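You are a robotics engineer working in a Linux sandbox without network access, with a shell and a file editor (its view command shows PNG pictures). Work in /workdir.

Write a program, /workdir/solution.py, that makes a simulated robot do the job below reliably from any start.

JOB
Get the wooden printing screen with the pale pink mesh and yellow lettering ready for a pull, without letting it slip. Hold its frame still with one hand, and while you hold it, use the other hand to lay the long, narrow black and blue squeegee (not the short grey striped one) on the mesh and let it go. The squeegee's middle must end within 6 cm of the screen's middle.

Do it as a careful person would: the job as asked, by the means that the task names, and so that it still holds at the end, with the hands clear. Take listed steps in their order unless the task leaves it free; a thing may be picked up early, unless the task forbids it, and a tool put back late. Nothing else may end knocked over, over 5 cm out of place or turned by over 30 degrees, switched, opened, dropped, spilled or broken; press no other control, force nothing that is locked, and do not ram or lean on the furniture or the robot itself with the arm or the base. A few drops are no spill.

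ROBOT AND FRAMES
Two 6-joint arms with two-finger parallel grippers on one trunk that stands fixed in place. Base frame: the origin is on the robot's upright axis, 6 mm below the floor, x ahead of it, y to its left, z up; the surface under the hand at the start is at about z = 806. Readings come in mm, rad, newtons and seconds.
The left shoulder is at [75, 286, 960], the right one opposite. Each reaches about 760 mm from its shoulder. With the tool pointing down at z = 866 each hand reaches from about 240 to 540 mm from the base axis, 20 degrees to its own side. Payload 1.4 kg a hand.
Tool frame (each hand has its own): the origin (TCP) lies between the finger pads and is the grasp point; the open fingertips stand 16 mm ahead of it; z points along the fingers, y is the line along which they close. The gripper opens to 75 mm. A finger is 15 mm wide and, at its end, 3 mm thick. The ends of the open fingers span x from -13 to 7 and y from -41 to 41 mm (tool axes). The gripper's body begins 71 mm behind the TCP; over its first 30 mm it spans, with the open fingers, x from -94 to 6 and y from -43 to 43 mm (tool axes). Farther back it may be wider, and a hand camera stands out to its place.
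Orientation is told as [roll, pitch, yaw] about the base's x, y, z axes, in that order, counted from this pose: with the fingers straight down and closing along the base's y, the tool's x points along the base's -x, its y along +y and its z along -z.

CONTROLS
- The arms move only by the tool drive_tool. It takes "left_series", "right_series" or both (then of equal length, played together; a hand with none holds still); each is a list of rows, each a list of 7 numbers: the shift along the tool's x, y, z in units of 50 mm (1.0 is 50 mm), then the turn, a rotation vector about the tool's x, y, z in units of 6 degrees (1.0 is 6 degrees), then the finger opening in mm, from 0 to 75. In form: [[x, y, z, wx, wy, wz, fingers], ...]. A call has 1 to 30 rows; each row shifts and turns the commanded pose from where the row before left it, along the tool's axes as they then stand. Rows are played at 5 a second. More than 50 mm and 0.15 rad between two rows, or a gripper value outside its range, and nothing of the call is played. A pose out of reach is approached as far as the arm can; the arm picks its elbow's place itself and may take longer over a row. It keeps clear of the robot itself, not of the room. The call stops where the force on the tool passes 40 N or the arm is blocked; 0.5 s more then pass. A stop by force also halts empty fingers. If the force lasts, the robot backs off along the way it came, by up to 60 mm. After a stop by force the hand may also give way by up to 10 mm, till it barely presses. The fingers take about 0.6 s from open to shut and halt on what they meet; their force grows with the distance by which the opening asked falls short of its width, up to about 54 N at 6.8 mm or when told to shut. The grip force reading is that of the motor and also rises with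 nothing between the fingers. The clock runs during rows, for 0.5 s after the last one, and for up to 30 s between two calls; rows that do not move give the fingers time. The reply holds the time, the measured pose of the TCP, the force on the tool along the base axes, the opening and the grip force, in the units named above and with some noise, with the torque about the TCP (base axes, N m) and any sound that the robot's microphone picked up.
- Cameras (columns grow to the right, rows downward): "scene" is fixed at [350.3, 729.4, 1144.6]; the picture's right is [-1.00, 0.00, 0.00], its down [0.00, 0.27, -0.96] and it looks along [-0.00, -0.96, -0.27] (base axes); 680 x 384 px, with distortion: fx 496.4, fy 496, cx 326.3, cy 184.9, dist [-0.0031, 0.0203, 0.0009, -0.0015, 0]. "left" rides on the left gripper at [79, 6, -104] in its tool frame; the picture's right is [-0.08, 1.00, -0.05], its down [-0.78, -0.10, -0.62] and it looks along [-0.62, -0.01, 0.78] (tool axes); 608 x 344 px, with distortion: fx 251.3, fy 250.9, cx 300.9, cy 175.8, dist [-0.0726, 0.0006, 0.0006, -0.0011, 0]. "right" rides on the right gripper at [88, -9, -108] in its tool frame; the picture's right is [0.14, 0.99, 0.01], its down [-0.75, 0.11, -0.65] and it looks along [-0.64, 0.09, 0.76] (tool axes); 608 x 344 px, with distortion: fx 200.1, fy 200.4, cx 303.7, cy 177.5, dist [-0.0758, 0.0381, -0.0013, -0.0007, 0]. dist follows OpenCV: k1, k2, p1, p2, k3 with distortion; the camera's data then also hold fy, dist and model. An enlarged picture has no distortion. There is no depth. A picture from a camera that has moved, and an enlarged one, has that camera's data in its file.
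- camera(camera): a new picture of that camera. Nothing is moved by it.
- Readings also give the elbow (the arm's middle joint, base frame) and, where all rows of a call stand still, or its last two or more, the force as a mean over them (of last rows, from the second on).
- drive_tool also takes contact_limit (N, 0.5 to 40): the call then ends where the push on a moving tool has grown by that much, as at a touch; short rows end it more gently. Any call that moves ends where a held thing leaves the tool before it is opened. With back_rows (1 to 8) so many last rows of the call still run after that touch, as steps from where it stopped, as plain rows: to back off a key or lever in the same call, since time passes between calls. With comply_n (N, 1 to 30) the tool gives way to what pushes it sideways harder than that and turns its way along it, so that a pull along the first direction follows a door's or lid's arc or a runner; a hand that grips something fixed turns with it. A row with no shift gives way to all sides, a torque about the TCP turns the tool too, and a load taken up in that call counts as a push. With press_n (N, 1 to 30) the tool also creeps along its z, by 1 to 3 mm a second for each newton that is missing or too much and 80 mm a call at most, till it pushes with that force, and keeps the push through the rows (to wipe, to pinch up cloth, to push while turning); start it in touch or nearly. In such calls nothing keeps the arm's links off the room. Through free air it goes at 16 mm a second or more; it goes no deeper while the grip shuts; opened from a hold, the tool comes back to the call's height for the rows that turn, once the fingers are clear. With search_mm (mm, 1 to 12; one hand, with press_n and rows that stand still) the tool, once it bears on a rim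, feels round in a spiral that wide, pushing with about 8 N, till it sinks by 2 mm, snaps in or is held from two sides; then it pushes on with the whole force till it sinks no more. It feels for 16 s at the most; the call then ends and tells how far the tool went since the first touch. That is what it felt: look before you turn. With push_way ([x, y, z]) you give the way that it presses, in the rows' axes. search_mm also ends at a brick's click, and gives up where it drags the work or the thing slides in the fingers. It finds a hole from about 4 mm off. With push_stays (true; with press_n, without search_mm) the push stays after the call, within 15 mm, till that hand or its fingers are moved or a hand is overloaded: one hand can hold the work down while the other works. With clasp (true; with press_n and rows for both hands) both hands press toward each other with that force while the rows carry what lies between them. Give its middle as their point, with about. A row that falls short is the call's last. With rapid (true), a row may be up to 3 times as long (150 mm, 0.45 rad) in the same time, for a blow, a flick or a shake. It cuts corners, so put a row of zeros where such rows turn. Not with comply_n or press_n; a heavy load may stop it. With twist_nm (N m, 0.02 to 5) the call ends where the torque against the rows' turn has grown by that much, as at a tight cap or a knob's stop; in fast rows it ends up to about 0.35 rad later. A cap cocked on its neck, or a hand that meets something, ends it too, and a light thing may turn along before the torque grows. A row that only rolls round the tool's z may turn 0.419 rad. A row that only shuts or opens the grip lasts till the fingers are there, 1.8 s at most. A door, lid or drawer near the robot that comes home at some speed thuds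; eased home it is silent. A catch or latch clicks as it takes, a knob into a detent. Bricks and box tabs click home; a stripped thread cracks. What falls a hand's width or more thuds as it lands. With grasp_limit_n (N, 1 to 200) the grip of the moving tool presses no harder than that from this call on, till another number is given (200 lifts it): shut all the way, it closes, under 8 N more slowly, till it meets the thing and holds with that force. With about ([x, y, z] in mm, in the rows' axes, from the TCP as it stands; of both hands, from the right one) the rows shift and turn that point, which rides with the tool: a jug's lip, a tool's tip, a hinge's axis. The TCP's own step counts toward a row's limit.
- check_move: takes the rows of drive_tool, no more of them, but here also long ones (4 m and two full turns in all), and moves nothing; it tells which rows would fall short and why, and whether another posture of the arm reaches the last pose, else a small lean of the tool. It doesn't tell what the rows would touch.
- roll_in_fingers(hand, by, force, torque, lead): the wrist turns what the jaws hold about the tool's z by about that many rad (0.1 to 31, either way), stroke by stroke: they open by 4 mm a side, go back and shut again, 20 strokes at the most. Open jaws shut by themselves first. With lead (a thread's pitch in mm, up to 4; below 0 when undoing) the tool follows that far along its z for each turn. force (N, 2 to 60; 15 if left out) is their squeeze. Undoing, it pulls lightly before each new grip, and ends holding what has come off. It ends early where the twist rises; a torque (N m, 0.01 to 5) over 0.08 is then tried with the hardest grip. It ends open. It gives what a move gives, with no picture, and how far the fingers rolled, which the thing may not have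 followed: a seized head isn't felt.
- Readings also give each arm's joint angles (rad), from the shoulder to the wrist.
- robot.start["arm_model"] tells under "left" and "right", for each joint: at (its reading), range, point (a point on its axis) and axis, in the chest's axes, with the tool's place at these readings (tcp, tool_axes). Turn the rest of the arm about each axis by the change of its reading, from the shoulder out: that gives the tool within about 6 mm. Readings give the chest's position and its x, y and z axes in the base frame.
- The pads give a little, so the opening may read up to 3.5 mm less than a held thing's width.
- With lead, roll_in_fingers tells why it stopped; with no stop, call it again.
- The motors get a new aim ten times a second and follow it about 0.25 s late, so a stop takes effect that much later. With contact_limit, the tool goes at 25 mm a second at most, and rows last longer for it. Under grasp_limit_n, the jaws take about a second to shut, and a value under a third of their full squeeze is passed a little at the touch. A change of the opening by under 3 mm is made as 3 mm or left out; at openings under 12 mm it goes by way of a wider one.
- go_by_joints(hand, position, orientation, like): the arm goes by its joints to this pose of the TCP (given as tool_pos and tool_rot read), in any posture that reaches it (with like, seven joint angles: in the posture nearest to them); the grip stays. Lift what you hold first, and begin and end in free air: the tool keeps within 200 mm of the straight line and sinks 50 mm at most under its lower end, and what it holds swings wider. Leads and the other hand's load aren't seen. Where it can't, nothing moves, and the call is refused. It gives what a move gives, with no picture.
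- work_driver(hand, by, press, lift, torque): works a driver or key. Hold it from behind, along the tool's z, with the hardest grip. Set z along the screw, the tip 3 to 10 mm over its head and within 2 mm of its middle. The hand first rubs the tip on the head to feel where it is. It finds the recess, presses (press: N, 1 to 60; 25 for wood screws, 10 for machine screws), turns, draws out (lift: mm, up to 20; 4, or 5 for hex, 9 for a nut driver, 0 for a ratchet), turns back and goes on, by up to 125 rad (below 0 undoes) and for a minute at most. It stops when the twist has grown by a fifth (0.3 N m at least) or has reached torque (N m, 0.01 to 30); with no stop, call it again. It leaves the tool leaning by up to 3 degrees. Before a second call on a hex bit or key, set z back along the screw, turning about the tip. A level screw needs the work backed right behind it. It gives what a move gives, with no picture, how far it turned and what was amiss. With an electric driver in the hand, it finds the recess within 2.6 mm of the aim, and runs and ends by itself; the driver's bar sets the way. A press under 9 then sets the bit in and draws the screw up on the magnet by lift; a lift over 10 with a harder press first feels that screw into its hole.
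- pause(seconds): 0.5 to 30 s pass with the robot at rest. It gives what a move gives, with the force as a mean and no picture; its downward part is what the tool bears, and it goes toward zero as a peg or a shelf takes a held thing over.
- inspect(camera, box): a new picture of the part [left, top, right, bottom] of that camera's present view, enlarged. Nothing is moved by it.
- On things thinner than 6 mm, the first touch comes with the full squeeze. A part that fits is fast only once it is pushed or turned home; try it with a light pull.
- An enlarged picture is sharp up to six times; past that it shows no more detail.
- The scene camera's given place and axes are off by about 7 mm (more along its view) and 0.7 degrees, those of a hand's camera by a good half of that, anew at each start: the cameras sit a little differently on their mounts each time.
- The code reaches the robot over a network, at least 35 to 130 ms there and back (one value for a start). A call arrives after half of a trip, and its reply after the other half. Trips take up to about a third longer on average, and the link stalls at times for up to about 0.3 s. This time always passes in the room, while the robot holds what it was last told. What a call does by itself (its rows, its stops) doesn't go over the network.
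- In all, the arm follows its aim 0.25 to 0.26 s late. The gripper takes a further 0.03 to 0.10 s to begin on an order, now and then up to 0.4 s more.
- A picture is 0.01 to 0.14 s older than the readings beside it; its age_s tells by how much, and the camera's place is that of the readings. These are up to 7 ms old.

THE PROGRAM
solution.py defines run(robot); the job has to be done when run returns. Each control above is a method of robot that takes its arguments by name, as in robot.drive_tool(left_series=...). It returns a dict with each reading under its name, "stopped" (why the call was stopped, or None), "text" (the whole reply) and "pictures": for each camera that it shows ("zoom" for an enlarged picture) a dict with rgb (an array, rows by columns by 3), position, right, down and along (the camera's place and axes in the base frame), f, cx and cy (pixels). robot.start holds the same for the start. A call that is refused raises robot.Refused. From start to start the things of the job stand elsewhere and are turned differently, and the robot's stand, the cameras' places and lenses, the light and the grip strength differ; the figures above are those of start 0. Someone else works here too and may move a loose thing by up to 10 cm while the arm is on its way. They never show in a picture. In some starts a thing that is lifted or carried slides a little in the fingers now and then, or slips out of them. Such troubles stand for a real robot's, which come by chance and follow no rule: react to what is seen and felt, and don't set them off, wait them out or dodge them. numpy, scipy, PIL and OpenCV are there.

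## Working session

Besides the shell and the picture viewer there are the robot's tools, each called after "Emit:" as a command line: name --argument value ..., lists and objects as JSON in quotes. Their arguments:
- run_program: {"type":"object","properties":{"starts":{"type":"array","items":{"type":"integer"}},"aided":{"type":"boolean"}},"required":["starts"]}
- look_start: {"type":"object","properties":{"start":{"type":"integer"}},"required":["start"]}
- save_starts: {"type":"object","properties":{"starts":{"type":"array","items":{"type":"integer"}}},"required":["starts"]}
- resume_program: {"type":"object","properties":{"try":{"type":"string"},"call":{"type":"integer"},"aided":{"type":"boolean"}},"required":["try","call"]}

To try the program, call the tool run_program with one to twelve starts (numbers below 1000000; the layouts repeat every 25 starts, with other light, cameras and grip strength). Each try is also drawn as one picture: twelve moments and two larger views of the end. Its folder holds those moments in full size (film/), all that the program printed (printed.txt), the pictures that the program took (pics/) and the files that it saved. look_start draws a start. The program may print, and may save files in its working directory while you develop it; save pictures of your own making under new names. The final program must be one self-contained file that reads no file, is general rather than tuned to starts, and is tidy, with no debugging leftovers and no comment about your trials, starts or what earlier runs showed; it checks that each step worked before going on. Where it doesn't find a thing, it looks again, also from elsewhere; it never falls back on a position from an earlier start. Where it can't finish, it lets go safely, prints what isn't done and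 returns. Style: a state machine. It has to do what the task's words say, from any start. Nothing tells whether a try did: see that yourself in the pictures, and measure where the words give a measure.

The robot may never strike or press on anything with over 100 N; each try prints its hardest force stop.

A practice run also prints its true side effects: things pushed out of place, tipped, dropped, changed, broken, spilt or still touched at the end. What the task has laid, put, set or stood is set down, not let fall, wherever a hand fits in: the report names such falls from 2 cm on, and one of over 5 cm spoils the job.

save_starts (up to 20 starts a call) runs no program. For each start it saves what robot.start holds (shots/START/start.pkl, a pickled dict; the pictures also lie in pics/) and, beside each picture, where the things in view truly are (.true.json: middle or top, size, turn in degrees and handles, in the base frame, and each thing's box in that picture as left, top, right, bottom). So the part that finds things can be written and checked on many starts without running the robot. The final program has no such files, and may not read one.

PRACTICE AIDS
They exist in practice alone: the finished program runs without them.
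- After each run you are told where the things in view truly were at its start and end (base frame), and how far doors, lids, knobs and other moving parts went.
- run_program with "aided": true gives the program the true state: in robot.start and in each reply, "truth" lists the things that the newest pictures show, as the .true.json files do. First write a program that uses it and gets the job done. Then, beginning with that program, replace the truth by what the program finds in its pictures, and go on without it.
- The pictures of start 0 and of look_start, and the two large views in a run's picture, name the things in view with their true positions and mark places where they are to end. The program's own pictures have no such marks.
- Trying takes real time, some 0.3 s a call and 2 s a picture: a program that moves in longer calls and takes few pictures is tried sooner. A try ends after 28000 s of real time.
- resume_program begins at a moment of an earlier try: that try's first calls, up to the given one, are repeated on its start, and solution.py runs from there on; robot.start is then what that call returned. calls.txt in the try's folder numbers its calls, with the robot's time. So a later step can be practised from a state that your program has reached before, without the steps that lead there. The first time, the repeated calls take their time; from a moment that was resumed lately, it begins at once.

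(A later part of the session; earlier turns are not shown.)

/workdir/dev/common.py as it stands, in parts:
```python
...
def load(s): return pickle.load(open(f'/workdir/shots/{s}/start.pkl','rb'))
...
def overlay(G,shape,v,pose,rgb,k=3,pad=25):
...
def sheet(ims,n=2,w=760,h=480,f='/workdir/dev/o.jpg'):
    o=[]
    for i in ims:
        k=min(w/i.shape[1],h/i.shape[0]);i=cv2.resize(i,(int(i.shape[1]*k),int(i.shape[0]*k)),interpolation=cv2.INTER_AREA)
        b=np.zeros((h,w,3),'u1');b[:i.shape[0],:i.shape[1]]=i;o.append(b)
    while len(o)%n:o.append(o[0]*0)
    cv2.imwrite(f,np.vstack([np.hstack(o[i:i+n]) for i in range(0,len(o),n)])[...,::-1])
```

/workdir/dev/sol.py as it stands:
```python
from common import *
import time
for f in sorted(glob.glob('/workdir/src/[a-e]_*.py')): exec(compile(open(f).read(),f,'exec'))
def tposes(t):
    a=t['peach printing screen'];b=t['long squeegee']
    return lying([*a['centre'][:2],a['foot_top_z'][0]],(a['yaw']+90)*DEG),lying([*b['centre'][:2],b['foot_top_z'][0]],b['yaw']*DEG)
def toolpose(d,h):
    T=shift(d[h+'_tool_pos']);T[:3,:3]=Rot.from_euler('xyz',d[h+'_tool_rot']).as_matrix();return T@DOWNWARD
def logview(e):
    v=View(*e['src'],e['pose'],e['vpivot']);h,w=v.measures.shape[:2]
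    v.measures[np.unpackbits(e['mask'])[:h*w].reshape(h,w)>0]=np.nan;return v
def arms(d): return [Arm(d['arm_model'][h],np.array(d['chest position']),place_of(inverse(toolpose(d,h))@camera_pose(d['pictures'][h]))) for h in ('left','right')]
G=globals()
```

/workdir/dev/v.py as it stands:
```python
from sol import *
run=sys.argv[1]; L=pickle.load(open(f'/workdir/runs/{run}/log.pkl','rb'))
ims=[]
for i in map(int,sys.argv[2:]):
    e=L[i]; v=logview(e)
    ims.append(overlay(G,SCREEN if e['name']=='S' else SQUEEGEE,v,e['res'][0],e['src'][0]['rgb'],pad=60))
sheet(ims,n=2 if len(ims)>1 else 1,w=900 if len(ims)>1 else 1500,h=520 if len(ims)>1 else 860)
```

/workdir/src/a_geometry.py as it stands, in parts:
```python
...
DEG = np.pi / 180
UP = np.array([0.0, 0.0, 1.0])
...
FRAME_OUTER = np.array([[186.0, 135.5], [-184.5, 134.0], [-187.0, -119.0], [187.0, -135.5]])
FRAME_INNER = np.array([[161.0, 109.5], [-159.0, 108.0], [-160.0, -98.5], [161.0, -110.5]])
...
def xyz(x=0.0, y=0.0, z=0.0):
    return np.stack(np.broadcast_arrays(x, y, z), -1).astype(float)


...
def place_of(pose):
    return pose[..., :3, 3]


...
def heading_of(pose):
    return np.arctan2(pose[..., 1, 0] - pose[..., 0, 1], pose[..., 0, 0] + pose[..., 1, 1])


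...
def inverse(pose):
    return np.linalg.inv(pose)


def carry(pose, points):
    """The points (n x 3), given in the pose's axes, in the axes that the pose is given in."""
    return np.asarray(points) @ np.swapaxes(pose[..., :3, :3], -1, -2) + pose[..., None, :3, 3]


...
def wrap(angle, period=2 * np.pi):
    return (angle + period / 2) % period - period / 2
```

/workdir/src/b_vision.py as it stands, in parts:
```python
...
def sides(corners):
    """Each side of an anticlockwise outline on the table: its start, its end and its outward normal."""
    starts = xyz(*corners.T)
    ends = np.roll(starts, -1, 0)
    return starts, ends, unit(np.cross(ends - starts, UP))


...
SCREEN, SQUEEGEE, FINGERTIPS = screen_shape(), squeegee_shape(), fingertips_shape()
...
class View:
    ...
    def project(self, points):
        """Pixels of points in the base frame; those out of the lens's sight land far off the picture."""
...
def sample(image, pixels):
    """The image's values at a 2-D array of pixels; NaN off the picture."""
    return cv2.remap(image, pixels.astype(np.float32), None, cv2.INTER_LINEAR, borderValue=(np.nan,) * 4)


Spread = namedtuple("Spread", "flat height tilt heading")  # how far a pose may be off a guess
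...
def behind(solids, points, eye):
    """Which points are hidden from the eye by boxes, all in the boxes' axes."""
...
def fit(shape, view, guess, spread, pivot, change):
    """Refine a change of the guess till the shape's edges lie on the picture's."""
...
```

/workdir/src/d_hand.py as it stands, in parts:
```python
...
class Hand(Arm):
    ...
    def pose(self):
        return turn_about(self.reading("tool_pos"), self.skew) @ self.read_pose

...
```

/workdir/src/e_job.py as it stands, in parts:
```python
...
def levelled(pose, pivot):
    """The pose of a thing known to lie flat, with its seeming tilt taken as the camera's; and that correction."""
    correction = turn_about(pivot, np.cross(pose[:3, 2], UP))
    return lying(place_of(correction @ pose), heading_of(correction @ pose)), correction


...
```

```bash
cd /workdir && cat > dev/dig.sh <<'E'
for r in "$@"; do echo "== $r: $(grep -E '^[a-z]' $r/trace.txt | awk '{print $1}' | sed 's/find_screen/fS/;s/find_squeegee/fQ/;s/reach_for_frame/rF/;s/grip_frame/gF/;s/reach_for_squeegee/rQ/;s/grip_squeegee/gQ/;s/bring_over_mesh/B/;s/lay_down/D/;s/let_squeegee_go/O/;s/check_result/C/;s/let_frame_go/E/' | tr '\n' ' ')"; grep -E '^  #' $r/trace.txt | cut -c1-200; done
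E
bash dev/dig.sh runs/009_*; grep -A12 '^check_result' runs/008_start101/trace.txt | tail -8;  echo; sed -n '/^reach_for_frame/,/^reach_for_squeegee/p' runs/008_start104/trace.txt; echo; sed -n '/^lay_down/,/^check/p' runs/008_start112/trace.txt
```

```text
== runs/009_start114: fS fQ rF gF rQ rQ gQ lift B B D O C E 
== runs/009_start115: fS fQ rF gF rQ gQ lift B B D O C E 
  #52 left hand out of reach, approached as far as the arm can: row 1 (row 1: the arm can't take that pose from this posture; short by 0.0 mm and 0.052 rad)
== runs/009_start116: fS fQ rF gF rQ gQ lift B B D O C E 
== runs/009_start117: fS fQ rF gF rQ gQ lift B B B D O C E 
== runs/009_start118: fS fQ rF rF rF gF rQ gQ lift B B B D O C E 
== runs/009_start119: fS fQ rF gF rQ rQ gQ lift B B D O C E 
== runs/009_start120: fS fQ rF gF rQ gQ lift B B D O C E 
== runs/009_start121: fS fQ rF gF rQ gQ lift B B B D O C E 
  #46 stopped in row 2 (left hand): TOUCH
  #47 stopped in row 2 (left hand): TOUCH
== runs/009_start123: fS fQ rF gF rQ gQ lift B B B D O C E 
== runs/009_start124: fS fQ rF rF gF rQ gQ lift B B D O C E 
    mv l [-40.3 276.8 -17. ] err [-1.5 -0.2 -5.4] [1.1 0.7 0.2] F [-2.0, 0.9, -1.7]
  L20 left S sup 0.93 n 53 err [ -3.3   0.6 -11.5] -0.2 truetilt 0 tilt [-2.2  0.8] t1.1
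  L21 left Q sup 0.84 n 46 err [ 25.5 -46.7 -26.6] -1.5 truetilt 0 tilt [-1.9 -0.7] t0.7
The squeegee's middle is 47 mm from the screen's.
let_frame_go #58 t127 w 74.8 26.4
    mv l [-88.2  70.2  25.4] err [ 1.4 -0.9  2.5] [-0.1  0.3  0.2] F [6.5, -1.7, 2.7]
  grip r (75.0,) 75.0 0.1 [2.4, 0.8, 0.0] z 830.9 1.9s
    mv r [ -4.   -0.5 119.1] err [ 0.5 -0.3  0.3] [-0.1  0.2 -0. ] F [-7.7, 0.0, -2.4]

reach_for_frame #5 t18 w 75.1 75.1
  PLAN hold [-18. 122.] h-10| grip s-15 l32 h26->-28| off [10.1 -9.7] skew -18 roll 0 room 31 slack 34
    mv r [ 106.9 -132.2  -48.1] err [-2.5  0.6  0.9] [-0.2  0.  -0.1] F [-4.7, -0.2, -2.6]
  L3 right S sup 0.89 n 73 err [-1.4  3.   6.7] -1.8 truetilt 0 tilt [-0. -1.] t4.0
    mv r [ -8.5  19.8 -57.8] err [ 4.5 -2.8  4.1] [-0.1 -1.   0.4] F [1.5, -0.2, 2.9]
    mv r [-4.5  2.8 -4.1] err [-0.4 -0.3 -1.9] [ 0.   0.4 -0.1] F [-2.2, -0.1, 0.6]
  L4 right S sup 0.84 n 52 err [-16.1   7.2  12.4] -1.5 truetilt 0 tilt [ 2.4 -1.5] t4.2
    mv r [-14.7   6.5  12.8] err [ 0.4  2.4 -5.9] [ 0.6  0.9 -0.1] F [8.0, 0.3, -0.3]
    mv r [-0.4 -2.4  5.9] err [-0.7  0.5  0.7] [-0.   0.  -0.1] F [1.6, -0.5, -0.9]
    mv r [  0.7  -0.5 -42.7] err [0.9 0.5 7.2] [ 0.1 -0.9 -0.2] F [-0.3, -0.6, 1.5]
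    mv r [-0.9 -0.5 -7.2] err [-0.5 -0.1 -1. ] [-0.1  0.  -0. ] F [-0.2, -0.4, 1.1]
grip_frame #16 t51 w 75.1 75.1
  L5 right S sup 0.77 n 27 err [-16.8   6.4  19.7] -1.4 truetilt 0 tilt [1.6 0. ] t3.1
    mv r [-0.6 -2.6 -0.1] err [ 0.5  1.4 -0. ] [0.  0.1 0.1] F [1.4, -0.1, 0.5]
  grip r (0,) 0.7 0.0 [-1.0, 0.5, 0.3] z 840.4 6.0s
  grip r (75.0,) 74.7 0.1 [-0.8, 0.8, 1.1] z 840.4 1.8s
reach_for_frame #21 t64 w 75.1 74.7
  PLAN hold [-74. 121.] h-13| grip s0 l32 h26->-22| off [  3.4 -13.6] skew -9 roll 0 room 38 slack 38
    mv r [ 0.   0.  84.7] err [-2.3 -0.8 -7.6] [-0.1  1.4  0.1] F [0.2, 0.8, -2.5]
    mv r [ 56.4 -13.3  35.6] err [0.2 0.8 8.4] [ 0.2 -1.1  0.2] F [-9.7, 0.1, -3.3]
  L6 right S sup 0.80 n 64 err [ 1.9 19.7 14.8] -4.5 truetilt 0 tilt [-0.5  3.1] t2.0
    mv r [  3.7   8.6 -79.1] err [ 2.6 -3.9  2.1] [-0.2 -0.6  0.1] F [1.4, -0.4, 1.6]
    mv r [-2.6  3.9 -2.1] err [ 1.  -0.6  0.2] [-0.2 -0.2 -0.2] F [0.7, -0.8, 1.1]
  L7 right S sup 0.78 n 44 err [-2.4 17.1 11.3] -4.6 truetilt 0 tilt [-1.8  0.4] t1.6
    mv r [ 1.1 -2.8 -7.8] err [-1.6  2.1  0.4] [ 0.   0.3 -0.2] F [-5.2, 0.7, 1.1]
    mv r [  1.6  -2.1 -42.4] err [ 0.8 -0.4  0.7] [-0.2  0.2 -0. ] F [0.1, 0.7, 2.2]
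grip_frame #31 t83 w 75.1 74.7
  L8 right S sup 0.75 n 28 err [-0.7  8.8  9.9] -4.2 truetilt 0 tilt [-0.6 -1.1] t2.0
    mv r [-1.3 -4.5  0. ] err [-0.1  0.9 -1.2] [0.1 0.2 0. ] F [1.1, 1.0, 1.6]
    mv r [ 0.1 -0.9  1.2] err [-1.3 -0.2 -3.9] [ 0.   0.2 -0.1] F [2.4, 0.5, 0.6]
  TRUE peach [397.0, -154.0, 810.0] 79.0 0 [798.0, 823.0]
  grip r (0,) 26.6 15.4 [-0.1, 1.1, 1.0] z 829.0 4.5s
reach_for_squeegee #36 t92 w 75.1 26.6

lay_down #44 t99 w 51.8 26.2
  TRUE long  [415.0, -130.0, 839.0] 113.0 3 [826.0, 852.0]
    mv l [ -6.5  -4.9 -24.5] err [ 1.3 -1.   4.9] [ 0.  -0.5 -0.5] F [2.1, -0.8, -0.3]
  TRUE long  [413.0, -129.0, 819.0] 113.0 2 [806.0, 833.0]
    mv l [ -1.3   1.  -18.9] err [ 0.2 -0.4 -0.7] [0.2 0.2 0.1] F [4.9, -5.2, -1.1]
  TRUE long  [414.0, -130.0, 812.0] 113.0 2 [800.0, 825.0]
    mv l [ -0.2   0.4 -11.3] err [ 0.7 -1.2  3.6] [-0.2 -0.2  0.1] F [-1.0, 1.1, -0.1]
  TRUE long  [416.0, -133.0, 812.0] 113.0 3 [799.0, 825.0]
  touch [ 1.8 -2.6 -0.5] [0.1, 0.8, 1.7]
  TRUE long  [410.0, -126.0, 815.0] 113.0 3 [799.0, 831.0]
    mv l [ 0.   0.  36.9] err [ -4.1   6.8 -31.9] [2.  1.6 0. ] F [-1.6, 0.1, -6.1]
  TRUE long  [414.0, -132.0, 846.0] 113.0 2 [834.0, 859.0]
    mv l [ 4.1 -6.8 31.9] err [-1.1  1.  -0.2] [-0.1  0.3  0. ] F [4.0, -5.4, -4.8]
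bring_over_mesh #50 t109 w 51.8 26.2
  L19 left S sup 0.70 n 44 err [ -7.2 -17.5  12.5] 0.2 truetilt 0 tilt [ 2.2 -2.7] t0.7
  L20 left Q sup 0.96 n 32 err [ -3.3 -18.3  10.9] 0.4 truetilt 2 tilt [-1.2  3.1] t0.2
  inhand pinch [ 3.4  0.1 15.2] -> [ 3.1  0.2 15. ] rot [-0.   0.1  0. ]
lay_down #52 t110 w 51.8 26.2
  TRUE long  [412.0, -148.0, 866.0] 113.0 2 [851.0, 882.0]
    mv l [ -7.5 -14.4   0.1] err [ 3.5 -1.2 19. ] [-1.1 -1.7 -0. ] F [-4.7, 6.0, -2.7]
  TRUE long  [407.0, -146.0, 848.0] 113.0 1 [836.0, 860.0]
    mv l [ -3.5   1.2 -19. ] err [-1.  -0.1  1. ] [-0.   0.1 -0.1] F [4.3, -3.9, -1.7]
  TRUE long  [407.0, -147.0, 835.0] 113.0 1 [823.0, 847.0]
    mv l [  1.    0.1 -15. ] err [-0.2 -1.4  1.5] [-0.   0.1 -0.1] F [1.1, -1.5, -0.1]
  TRUE long  [407.0, -147.0, 822.0] 113.0 1 [810.0, 834.0]
    mv l [  0.2   1.4 -13.5] err [ 0.3 -0.7  0. ] [-0.   0.1 -0.1] F [0.2, -0.5, -0.7]
  TRUE long  [408.0, -148.0, 812.0] 113.0 1 [800.0, 824.0]
  touch [  0.3  -1.3 -10.3] [0.0, 1.6, 1.4]
let_squeegee_go #57 t118 w 51.8 26.2
  TRUE long  [408.0, -148.0, 811.0] 113.0 0 [800.0, 822.0]
  grip l (75.0,) 74.8 0.1 [-0.8, 0.5, 0.9] z 831.4 1.6s
    mv l [ 0.  0. 42.] err [ -0.7   1.8 -17.7] [1.1 0.8 0.1] F [0.4, 0.4, -2.9]
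    mv l [ 0.7 -1.8 17.7] err [ 0.3 -0.7  1.9] [-0.3 -0.1 -0. ] F [2.1, 0.0, -1.9]
check_result #60 t122 w 74.8 26.2
```

```bash
cd /workdir/dev && export OMP_NUM_THREADS=1 && python3 v.py 008_start101 17 18 20 21
```

```text
(no output)
```

View /workdir/dev/o.jpg

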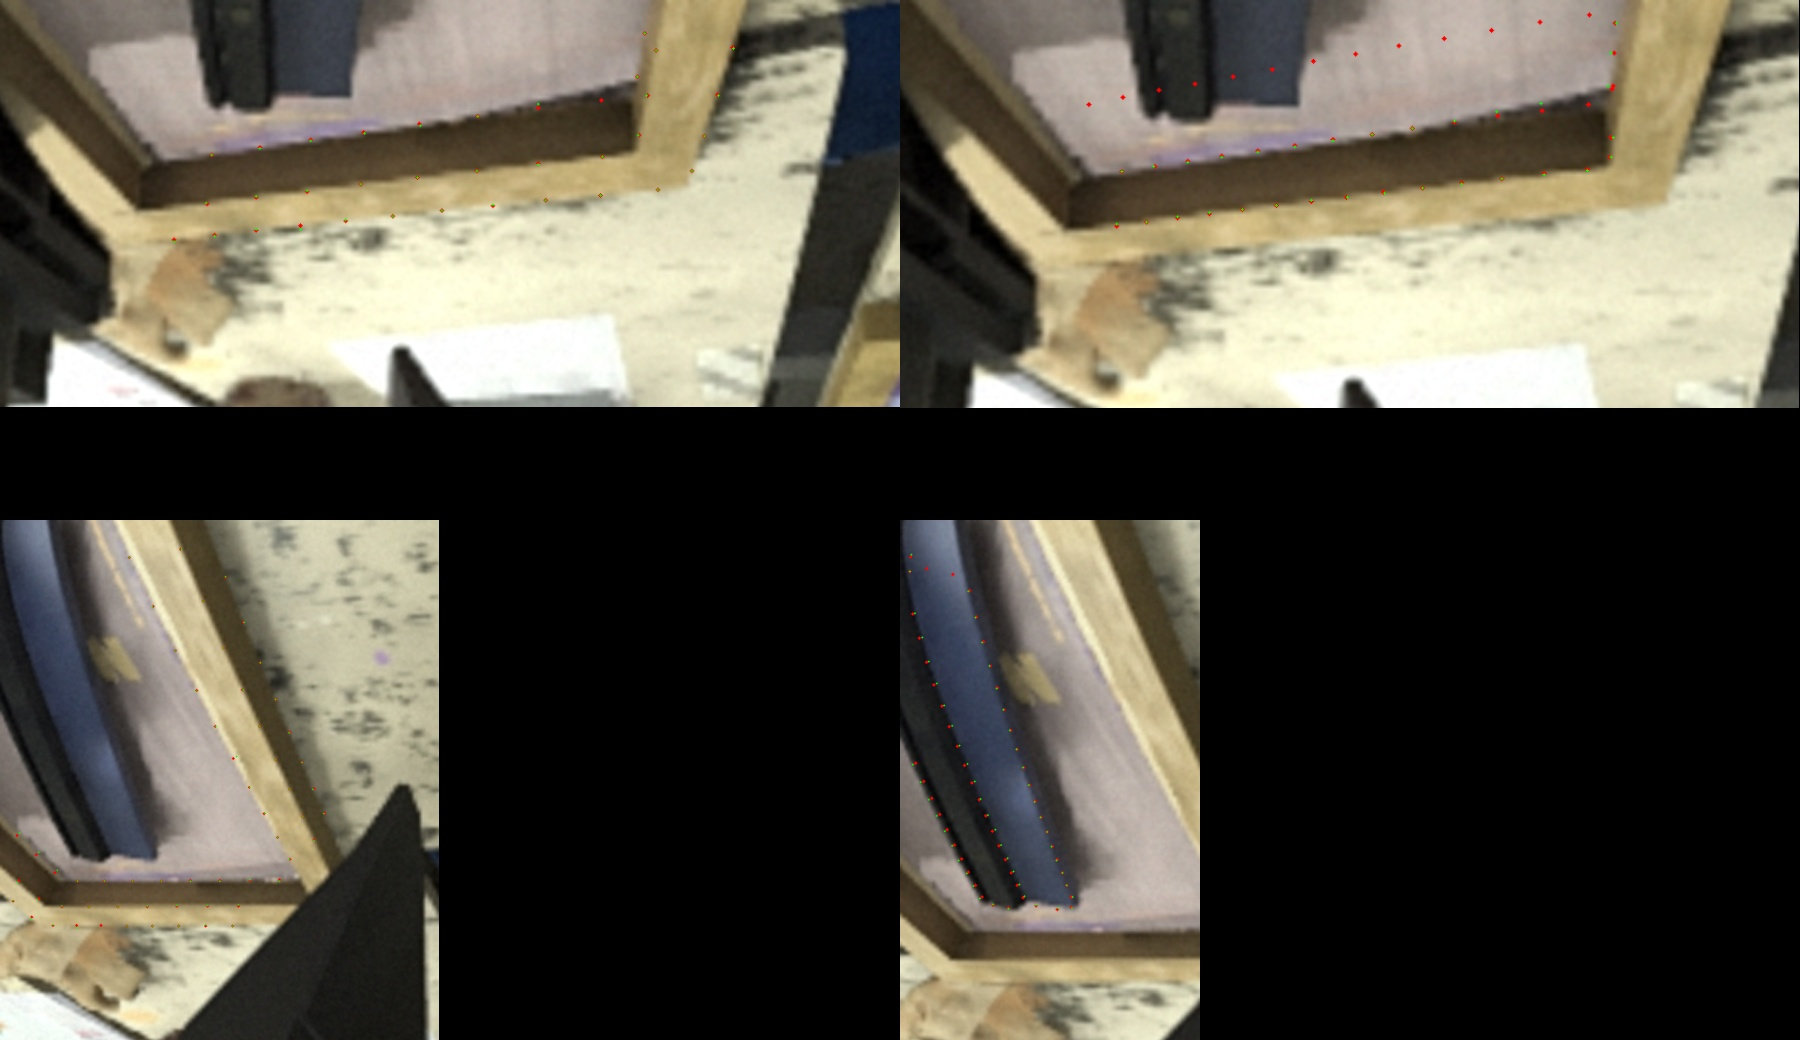

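```bash
cd /workdir/dev && export OMP_NUM_THREADS=1 && python3 v.py 008_start104 3 4 6 7
```

```text
(no output)
```

View /workdir/dev/o.jpg

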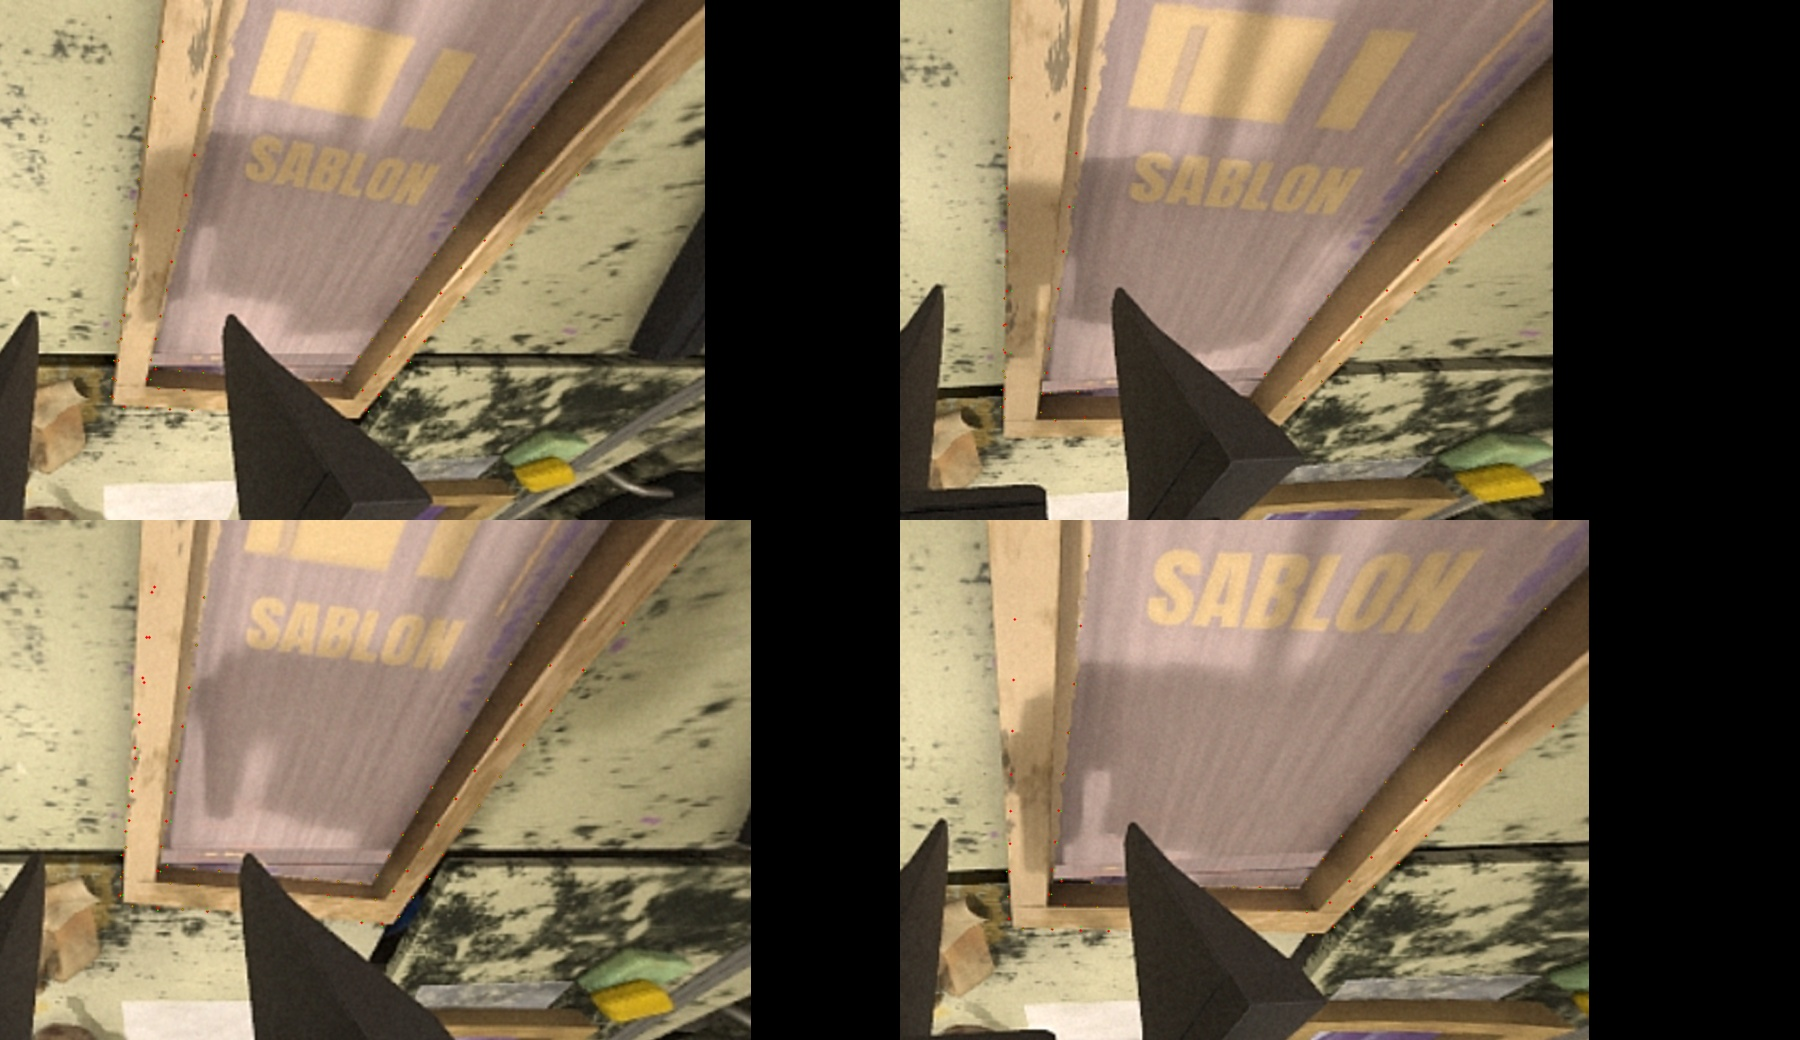

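```bash
cd /workdir/dev && export OMP_NUM_THREADS=1 && cat > c1.py <<'E'
from sol import *
np.set_printoptions(precision=2,suppress=True,linewidth=200)
def ring(corners,off,z):
    P=[]
    for a,b,o in zip(*sides(corners)):
        for s in np.linspace(.1,.9,25): P.append(a+s*(b-a)+o*off+UP*z)
    return np.array(P)
rows=[]
for run in sorted(glob.glob('/workdir/runs/00[689]_*')):
    L=pickle.load(open(run+'/log.pkl','rb'))
    for cam in ('scene','left','right'):
        c=[e for e in L if e['name']=='S' and e['cam']==cam]
        e=max(c,key=lambda e:e['res'][2]); v=logview(e); T=e['res'][0]
        out=[]
        for P in (ring(FRAME_OUTER,-12,25),ring(FRAME_OUTER,45,0),ring(FRAME_INNER,-45,1)):
            px=v.project(carry(T,P))[None]; ok=np.isfinite(sample(v.measures,px)[0,:,0]); col=sample(v.rgb,px)[0][ok]+.02
            l=np.log(col); out.append([np.median(l[:,0]-l[:,1]),np.median(l[:,1]-l[:,2]),np.median(col.mean(1))])
        rows.append(np.ravel(out))
        if cam=='right': print(run[-3:],cam[0],*np.array(out),e['src'][1])
rows=np.array(rows)
for k in range(3):
  R=rows[k::3]
  print('wood-table',np.percentile(R[:,:3]-R[:,3:6],[0,50,100],axis=0).T.tolist().__repr__()[:0],np.percentile(R[:,:3]-R[:,3:6],[0,50,100],axis=0).T.ravel(),'wood-mesh',np.percentile(R[:,:3]-R[:,6:],[0,50,100],axis=0).T.ravel())
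E
python3 c1.py
```

```text
t22 r [0.1  0.11 0.9 ] [-0.   0.   0.4] [ 0.05 -0.08  1.02] [1.05 1.   1.12]
rt3 r [0.1  0.15 0.8 ] [0.01 0.01 0.7 ] [ 0.07 -0.1   0.78] [1.   1.   1.18]
rt9 r [0.1  0.17 0.82] [ 0.   -0.    0.77] [ 0.06 -0.08  0.98] [1.   1.03 1.11]
100 r [0.09 0.15 0.79] [-0.   -0.01  0.94] [ 0.06 -0.06  0.8 ] [1.   1.04 1.22]
101 r [0.09 0.2  0.73] [0.   0.03 0.83] [ 0.06 -0.1   0.73] [1.   1.15 1.32]
102 r [0.1  0.19 0.8 ] [0.   0.02 0.76] [ 0.05 -0.07  0.83] [1.   1.1  1.11]
104 r [0.13 0.12 0.77] [-0.    0.    0.84] [ 0.1  -0.16  0.81] [1.   1.07 1.38]
105 r [0.09 0.11 0.82] [-0.   -0.    0.93] [ 0.05 -0.1   0.78] [1.   1.06 1.23]
106 r [0.08 0.18 0.87] [0.02 0.03 0.88] [ 0.04 -0.06  1.  ] [1.   1.03 1.16]
107 r [0.1  0.11 0.84] [0.01 0.04 0.81] [ 0.07 -0.09  0.95] [1.   1.03 1.14]
108 r [0.12 0.2  0.95] [-0.01  0.    0.8 ] [ 0.07 -0.09  1.02] [1.11 1.   1.09]
110 r [0.09 0.17 0.94] [0.01 0.04 0.76] [ 0.05 -0.07  1.08] [1.04 1.   1.14]
111 r [0.12 0.21 0.85] [0.01 0.02 0.83] [ 0.07 -0.07  0.94] [1.01 1.   1.03]
112 r [0.08 0.17 0.79] [0.07 0.1  0.83] [ 0.05 -0.12  0.93] [1.   1.06 1.3 ]
113 r [0.09 0.14 0.72] [-0.01 -0.01  0.97] [ 0.06 -0.08  0.73] [1.   1.03 1.08]
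114 r [0.11 0.13 0.86] [-0.02  0.02  0.86] [ 0.07 -0.07  0.92] [1.   1.03 1.15]
115 r [0.1  0.18 0.82] [0.01 0.   0.97] [ 0.04 -0.1   0.91] [1.17 1.   1.02]
116 r [0.06 0.13 0.92] [0.   0.   0.97] [ 0.04 -0.07  0.97] [1.   1.02 1.13]
117 r [0.08 0.17 0.89] [-0.   -0.01  0.43] [ 0.04 -0.06  1.01] [1.   1.08 1.15]
118 r [0.07 0.17 0.84] [-0.01 -0.    0.89] [ 0.04 -0.08  0.89] [1.06 1.   1.03]
119 r [0.1  0.17 0.83] [-0.    0.02  0.9 ] [ 0.06 -0.09  0.81] [1.   1.08 1.14]
120 r [0.01 0.12 0.97] [ 0.   -0.    1.02] [ 0.02 -0.01  1.01] [1.01 1.   1.07]
121 r [0.12 0.19 0.85] [0.02 0.03 0.74] [ 0.07 -0.08  0.65] [1.11 1.   1.07]
123 r [0.12 0.14 0.82] [0.05 0.04 0.82] [ 0.06 -0.12  0.94] [1.   1.08 1.23]
124 r [0.13 0.14 0.86] [-0.01  0.    0.86] [ 0.07 -0.09  0.9 ] [1.   1.06 1.11]
wood-table  [ 0.01  0.07  0.13  0.03  0.11  0.2  -0.06  0.08  0.46] wood-mesh [ 0.01  0.04  0.07  0.11  0.23  0.29 -0.13 -0.07  0.1 ]
wood-table  [-0.01  0.06  0.12  0.04  0.11  0.18 -0.05  0.06  0.3 ] wood-mesh [-0.02  0.03  0.05  0.09  0.21  0.27 -0.14 -0.06  0.1 ]
wood-table  [ 0.    0.09  0.14  0.07  0.14  0.2  -0.25 -0.    0.49] wood-mesh [-0.01  0.04  0.06  0.13  0.25  0.3  -0.16 -0.05  0.2 ]
```

```bash
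cd /workdir/dev && export OMP_NUM_THREADS=1 && cat > c2.py <<'E'
from sol import *
np.set_printoptions(precision=1)
run=sys.argv[1]; L=pickle.load(open(f'/workdir/runs/{run}/log.pkl','rb'))
ims=[];rng=np.random.default_rng(0)
for i in map(int,sys.argv[2:]):
    e=L[i]; v=logview(e); T=tposes(e['truth'])[0]; sp=Spread(*e['spread'])
    R=[fit(SCREEN,v,T,sp,e['pivot'],rng.normal(size=6)*[4,4,4,.02,.02,.02]) for _ in range(25)]
    R.sort(key=lambda s:-s.count*(s.support-.3))
    print(i,'was',e['res'][1:],place_of(levelled(e['res'][0],e['pivot'])[0])-place_of(T))
    for s in R[::4]: print('   ',round(s.support,2),round(s.count),place_of(levelled(s.pose,e['pivot'])[0])-place_of(T),round(wrap(heading_of(s.pose)-heading_of(T))/DEG,1),np.cross(s.pose[:3,2],UP)[:2]/DEG)
    ims.append(overlay(G,SCREEN,v,R[0].pose,(np.clip(v.rgb/1.1,0,1)*255).astype('u1'),pad=60))
    y=np.nan_to_num(np.clip(v.measures[...,0]*60+100,0,255)).astype('u1')
    ims.append(overlay(G,SCREEN,v,R[0].pose,np.dstack([y]*3),pad=60))
sheet(ims,n=2,w=900,h=640)
E
python3 c2.py 008_start104 4 6
```

```text
4 was (0.8354902306367943, 51.80039429948125) [-14.9   9.2  17.1]
    0.83 52 [-13.7   8.7  15.8] -1.5 [ 2.1 -1.4]
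    0.83 52 [-13.6   8.7  15.7] -1.5 [ 2.1 -1.4]
    0.83 51 [-13.3   8.6  15.3] -1.5 [ 2.  -1.3]
    0.82 51 [-13.1   8.5  15.1] -1.5 [ 2.  -1.3]
    0.57 37 [-25.2  12.2   8.1] -1.6 [4.2 4.7]
    0.55 37 [-26.4  12.2   8.9] -1.5 [3.9 4.6]
    0.53 37 [-8.8  9.2  4.7] -1.4 [4.  1.2]
6 was (0.7951011001166463, 64.40318910944835) [-5.4 18.4 14.5]
    0.52 44 [10.8  4.9 -1.2] -2.3 [-2.5  0.9]
    0.51 44 [ 1.4  9.3 -2.2] -2.4 [-1.1  3.5]
    0.51 44 [ 1.5  9.3 -2. ] -2.3 [-1.1  3.5]
    0.52 42 [-4.5 20.3 16.2] -1.4 [2.8 0.8]
    0.51 42 [-4.4 20.2 16. ] -1.3 [2.8 0.6]
    0.4 36 [17.  29.6 -7.6] -0.9 [7.1 0.7]
    0.22 16 [  5.8 -16.3  -5.3] 1.3 [ 1.4 -0.5]
```

View /workdir/dev/o.jpg

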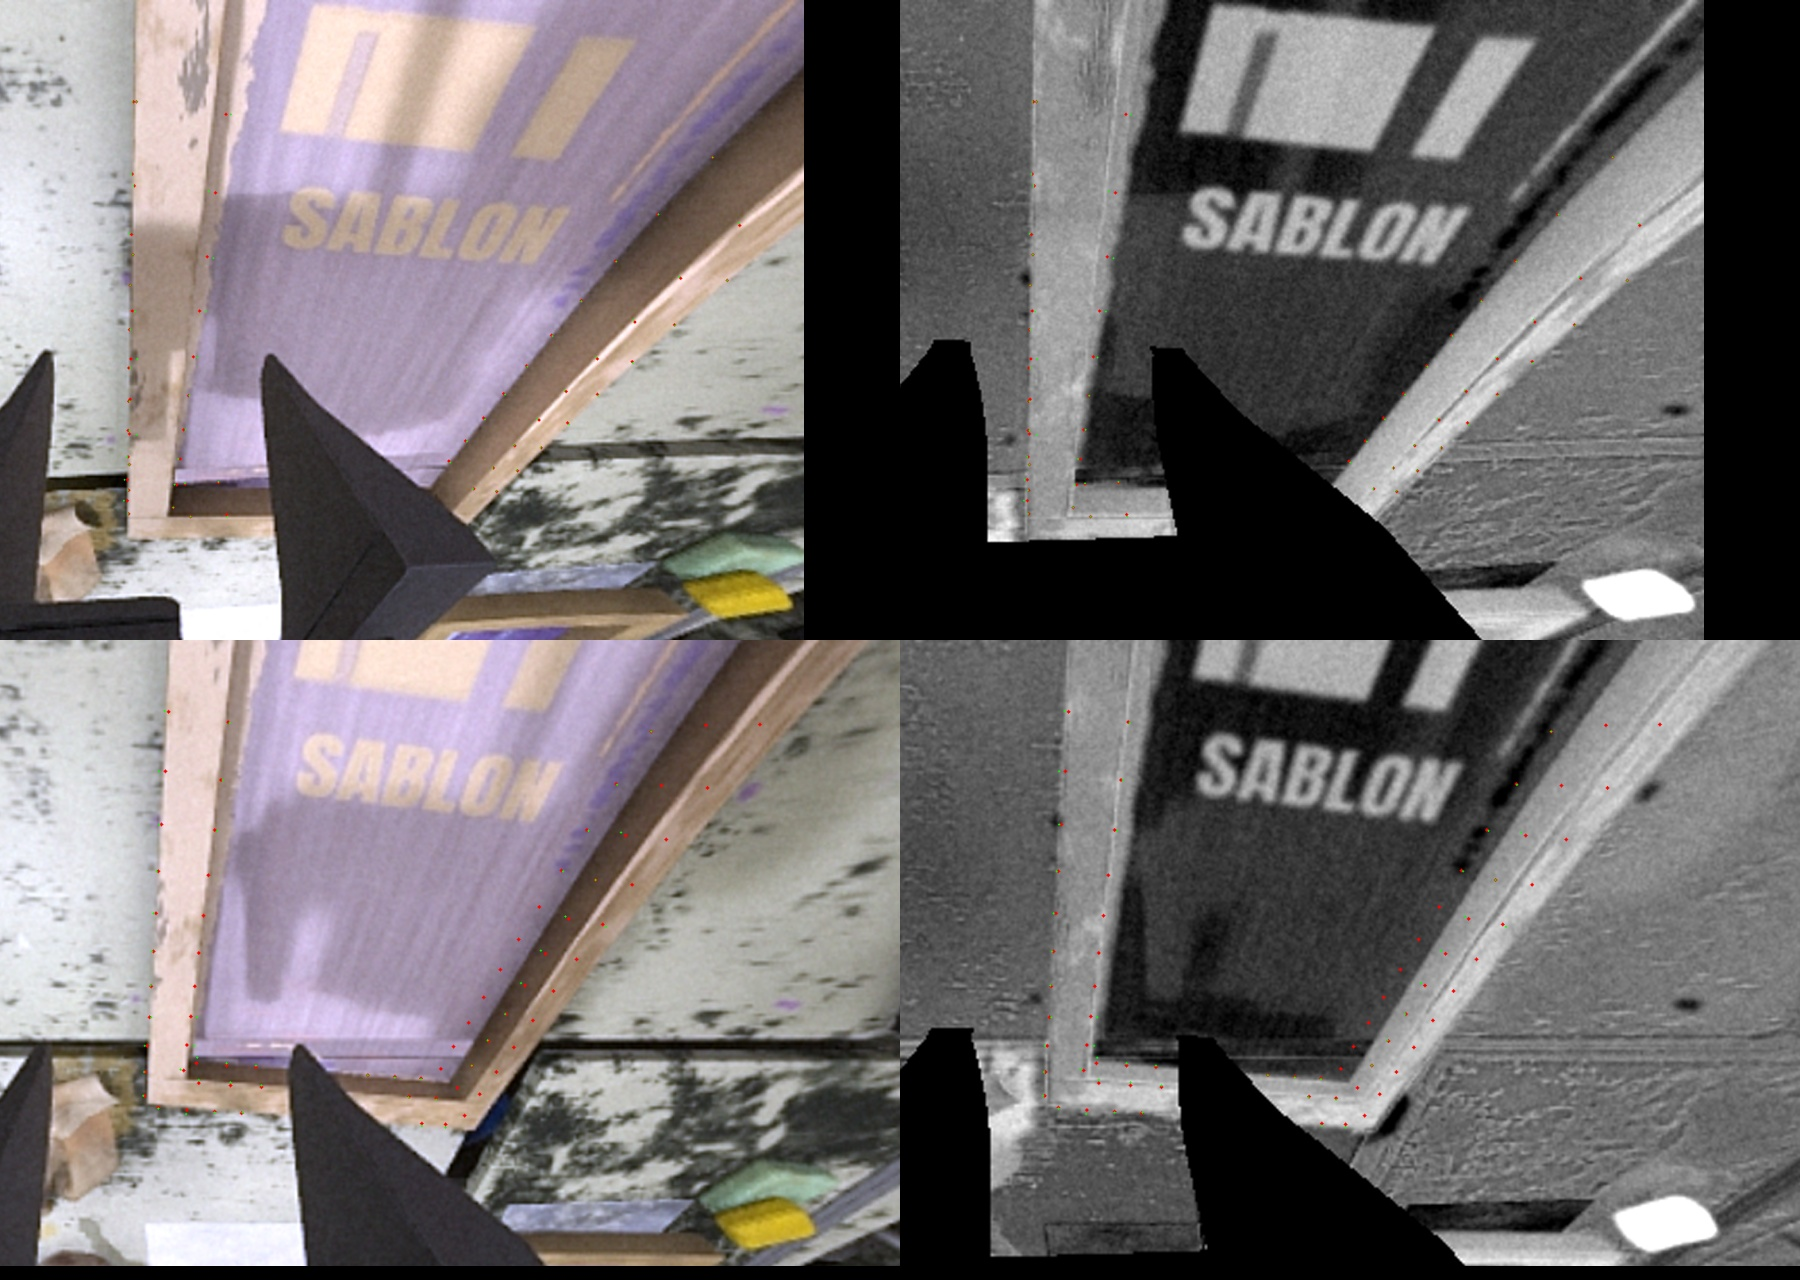

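```bash
cd /workdir/dev && export OMP_NUM_THREADS=1 && cat > c3.py <<'E'
from sol import *
np.set_printoptions(precision=0,suppress=True,linewidth=200)
for run in sorted(glob.glob('/workdir/runs/00[689]_*')):
    L=pickle.load(open(run+'/log.pkl','rb')); t=L[3]['truth']
    o={}
    for e in L:
        if e['name']=='S' and e['res'][1]>.62:
            o.setdefault(e['cam'][0],[]).append(round((place_of(levelled(e['res'][0],e['pivot'])[0])-place_of(tposes(e['truth'])[0]))[2]))
    p=L[3]['src'][0]
    print(run[-3:],t['peach printing screen']['size'],t['long squeegee']['size'],o,p['f'],p['dist'][:2])
E
python3 c3.py
```

```text
t22 [271.0, 375.0, 25.0] [235.0, 52.0, 22.0] {'s': [1], 'l': [-5, -8, -7, -8, 1], 'r': [-2, -1, -1]} 235.8 [-0. -0.]
rt3 [271.0, 375.0, 25.0] [235.0, 52.0, 22.0] {'s': [4], 'l': [-2, -4, -5, 3, 4], 'r': [-3, -2, 11]} 128.4 [-0. -0.]
rt9 [271.0, 375.0, 25.0] [235.0, 52.0, 22.0] {'s': [-5], 'l': [0, -5, -1, -1, 6, 8, 9], 'r': [-6, -12, -8, -5, -12, -7]} 143.4 [-0. -0.]
100 [271.0, 375.0, 25.0] [235.0, 52.0, 22.0] {'s': [3], 'l': [-7, -9, -7, -7, -4, -3, -4, -4], 'r': [0, -2, -1]} 183.6 [-0.  0.]
101 [271.0, 375.0, 25.0] [235.0, 52.0, 22.0] {'s': [-1], 'l': [-6, 11, 11, 11, -2], 'r': [-6, 2, 12]} 156.9 [-0.  0.]
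102 [271.0, 375.0, 25.0] [235.0, 52.0, 22.0] {'s': [-3], 'l': [-2, -6, -5, 2, 2], 'r': [-1, -1, -2]} 132.8 [-0.  0.]
104 [271.0, 375.0, 25.0] [235.0, 52.0, 22.0] {'s': [-5], 'l': [-10, -9, -8, -8, -6, -6], 'r': [6, 17, 23, 14, 7, 7]} 178.4 [-0.  0.]
105 [271.0, 375.0, 25.0] [235.0, 52.0, 22.0] {'s': [4], 'l': [-9, -8, -8, -2, -7, -6, 0, -1], 'r': [0, -1, -1]} 204.1 [-0.  0.]
106 [271.0, 375.0, 25.0] [235.0, 52.0, 22.0] {'s': [-6], 'l': [-1, -4, -4, -4, -3, -4, 4, 5, 5], 'r': [-3, -2, -1]} 173.1 [-0.  0.]
107 [271.0, 375.0, 25.0] [235.0, 52.0, 22.0] {'s': [-6], 'l': [-3, -2, 1, 2], 'r': [1, 2, 9]} 130.3 [-0. -0.]
108 [271.0, 375.0, 25.0] [235.0, 52.0, 22.0] {'s': [-1], 'l': [-6, -2, -1, 0, 1, 1], 'r': [0, 9, 15]} 179.6 [-0.  0.]
110 [271.0, 375.0, 25.0] [235.0, 52.0, 22.0] {'s': [3], 'l': [-6, -3, 1, 6, 6, 7], 'r': [-3, -3, -4]} 160.3 [-0.  0.]
111 [271.0, 375.0, 25.0] [235.0, 52.0, 22.0] {'s': [-3], 'l': [-6, 1, 2, 0, 3, 4, 10, 11, 12], 'r': [-6, -5, -5]} 208.0 [-0. -0.]
112 [271.0, 375.0, 25.0] [235.0, 52.0, 22.0] {'s': [-7], 'l': [-1, 2, 5, 3, 5, 8, 11, 10], 'r': [-1, -3, -3]} 184.5 [-0.  0.]
113 [271.0, 375.0, 25.0] [235.0, 52.0, 22.0] {'s': [-3], 'l': [-8, -4, -3, -4, -3, -1, 2, 2, 3, 3], 'r': [-2, -2, -2]} 181.4 [-0.  0.]
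114 [271.0, 375.0, 25.0] [235.0, 52.0, 22.0] {'s': [8], 'l': [-3, -4, -4, -4, -2, -2, 0, 0], 'r': [0, -2, -2]} 132.4 [-0.  0.]
115 [271.0, 375.0, 25.0] [235.0, 52.0, 22.0] {'s': [-3], 'l': [-10, -5, -6], 'r': [-2, -2, -3]} 262.9 [-0. -0.]
116 [271.0, 375.0, 25.0] [235.0, 52.0, 22.0] {'s': [3], 'l': [-2, 3], 'r': [0, 1, -1]} 209.1 [-0.  0.]
117 [271.0, 375.0, 25.0] [235.0, 52.0, 22.0] {'s': [-4], 'l': [-3, 5, 2, 3, 9, 10, 10], 'r': [0, 1, 1]} 190.0 [-0. -0.]
118 [271.0, 375.0, 25.0] [235.0, 52.0, 22.0] {'s': [6], 'l': [0, 2, -2, -1, 14, 15, 17], 'r': [-1, 3, -1, -3, -2, 3]} 204.5 [-0.  0.]
119 [271.0, 375.0, 25.0] [235.0, 52.0, 22.0] {'s': [-2], 'l': [-2, 0, 0, 0, -6, -2, 8, 9], 'r': [-2, -2, -2]} 228.6 [-0. -0.]
120 [271.0, 375.0, 25.0] [235.0, 52.0, 22.0] {'s': [-3], 'l': [-6, 2, 1, 3, 7, 9], 'r': [-5, -4, -5]} 169.0 [-0.  0.]
121 [271.0, 375.0, 25.0] [235.0, 52.0, 22.0] {'s': [-1], 'l': [-5, -3, -1, 0, 0, 1, 1], 'r': [1, 3, 2]} 147.1 [-0.  0.]
123 [271.0, 375.0, 25.0] [235.0, 52.0, 22.0] {'s': [-10], 'l': [-9, -9, -4, 3, 4, 3], 'r': [-7, -5, -6]} 161.3 [-0.  0.]
124 [271.0, 375.0, 25.0] [235.0, 52.0, 22.0] {'s': [6], 'l': [-5, -4, -5, -6, 4, 4], 'r': [-3, 3, -2, -3, 4]} 188.0 [-0.  0.]
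```

```bash
cd /workdir/dev && export OMP_NUM_THREADS=1 && cat > c4.py <<'E'
from sol import *
k=2.5
x,y=np.meshgrid(np.arange(-200,200,1/k),np.arange(150,-150,-1/k))
acc={z:[np.zeros(x.shape+(3,)),np.zeros(x.shape)] for z in (2,25)}
for run in sorted(glob.glob('/workdir/runs/00[689]_*')):
    L=pickle.load(open(run+'/log.pkl','rb'))
    for e in L:
        if e['name']=='S' and e['cam']!='scene' and e['res'][1]>.85 and e['res'][2]>75 and e['state'] in('find_squeegee','reach_for_frame'):
            v=logview(e);T=e['res'][0]
            for z in acc:
                P=xyz(x,y,z); px=v.project(carry(T,P.reshape(-1,3))).reshape(*x.shape,2)
                c=sample(v.rgb,px); ok=np.isfinite(sample(v.measures,px)[...,0])
                gx,gy=np.gradient(px,axis=(0,1)); w=np.minimum(np.abs(gx[...,0]*gy[...,1]-gx[...,1]*gy[...,0]),.3)**2*ok
                if z<5: w=w*~behind(SCREEN.solids,P.reshape(-1,3),place_of(inverse(T)@v.pose)).reshape(x.shape)
                acc[z][0]+=np.nan_to_num(c)*w[...,None]; acc[z][1]+=w
ims=[]
for z,(c,w) in acc.items():
    im=np.clip(c/(w[...,None]+1e-12)*230,0,255).astype('u1')
    for X in range(-200,200,50): cv2.line(im,(int((X+200)*k),0),(int((X+200)*k),10),(255,0,0)); cv2.putText(im,str(X),(int((X+200)*k),22),0,.4,(255,0,0))
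    for Y in range(-150,150,50): cv2.line(im,(0,int((150-Y)*k)),(10,int((150-Y)*k)),(255,0,0)); cv2.putText(im,str(Y),(10,int((150-Y)*k)),0,.4,(255,0,0))
    ims.append(im)
cv2.imwrite('o.jpg',np.vstack(ims)[...,::-1]); np.save('tex.npy',ims)
E
python3 c4.py
```

```text
(no output)
```

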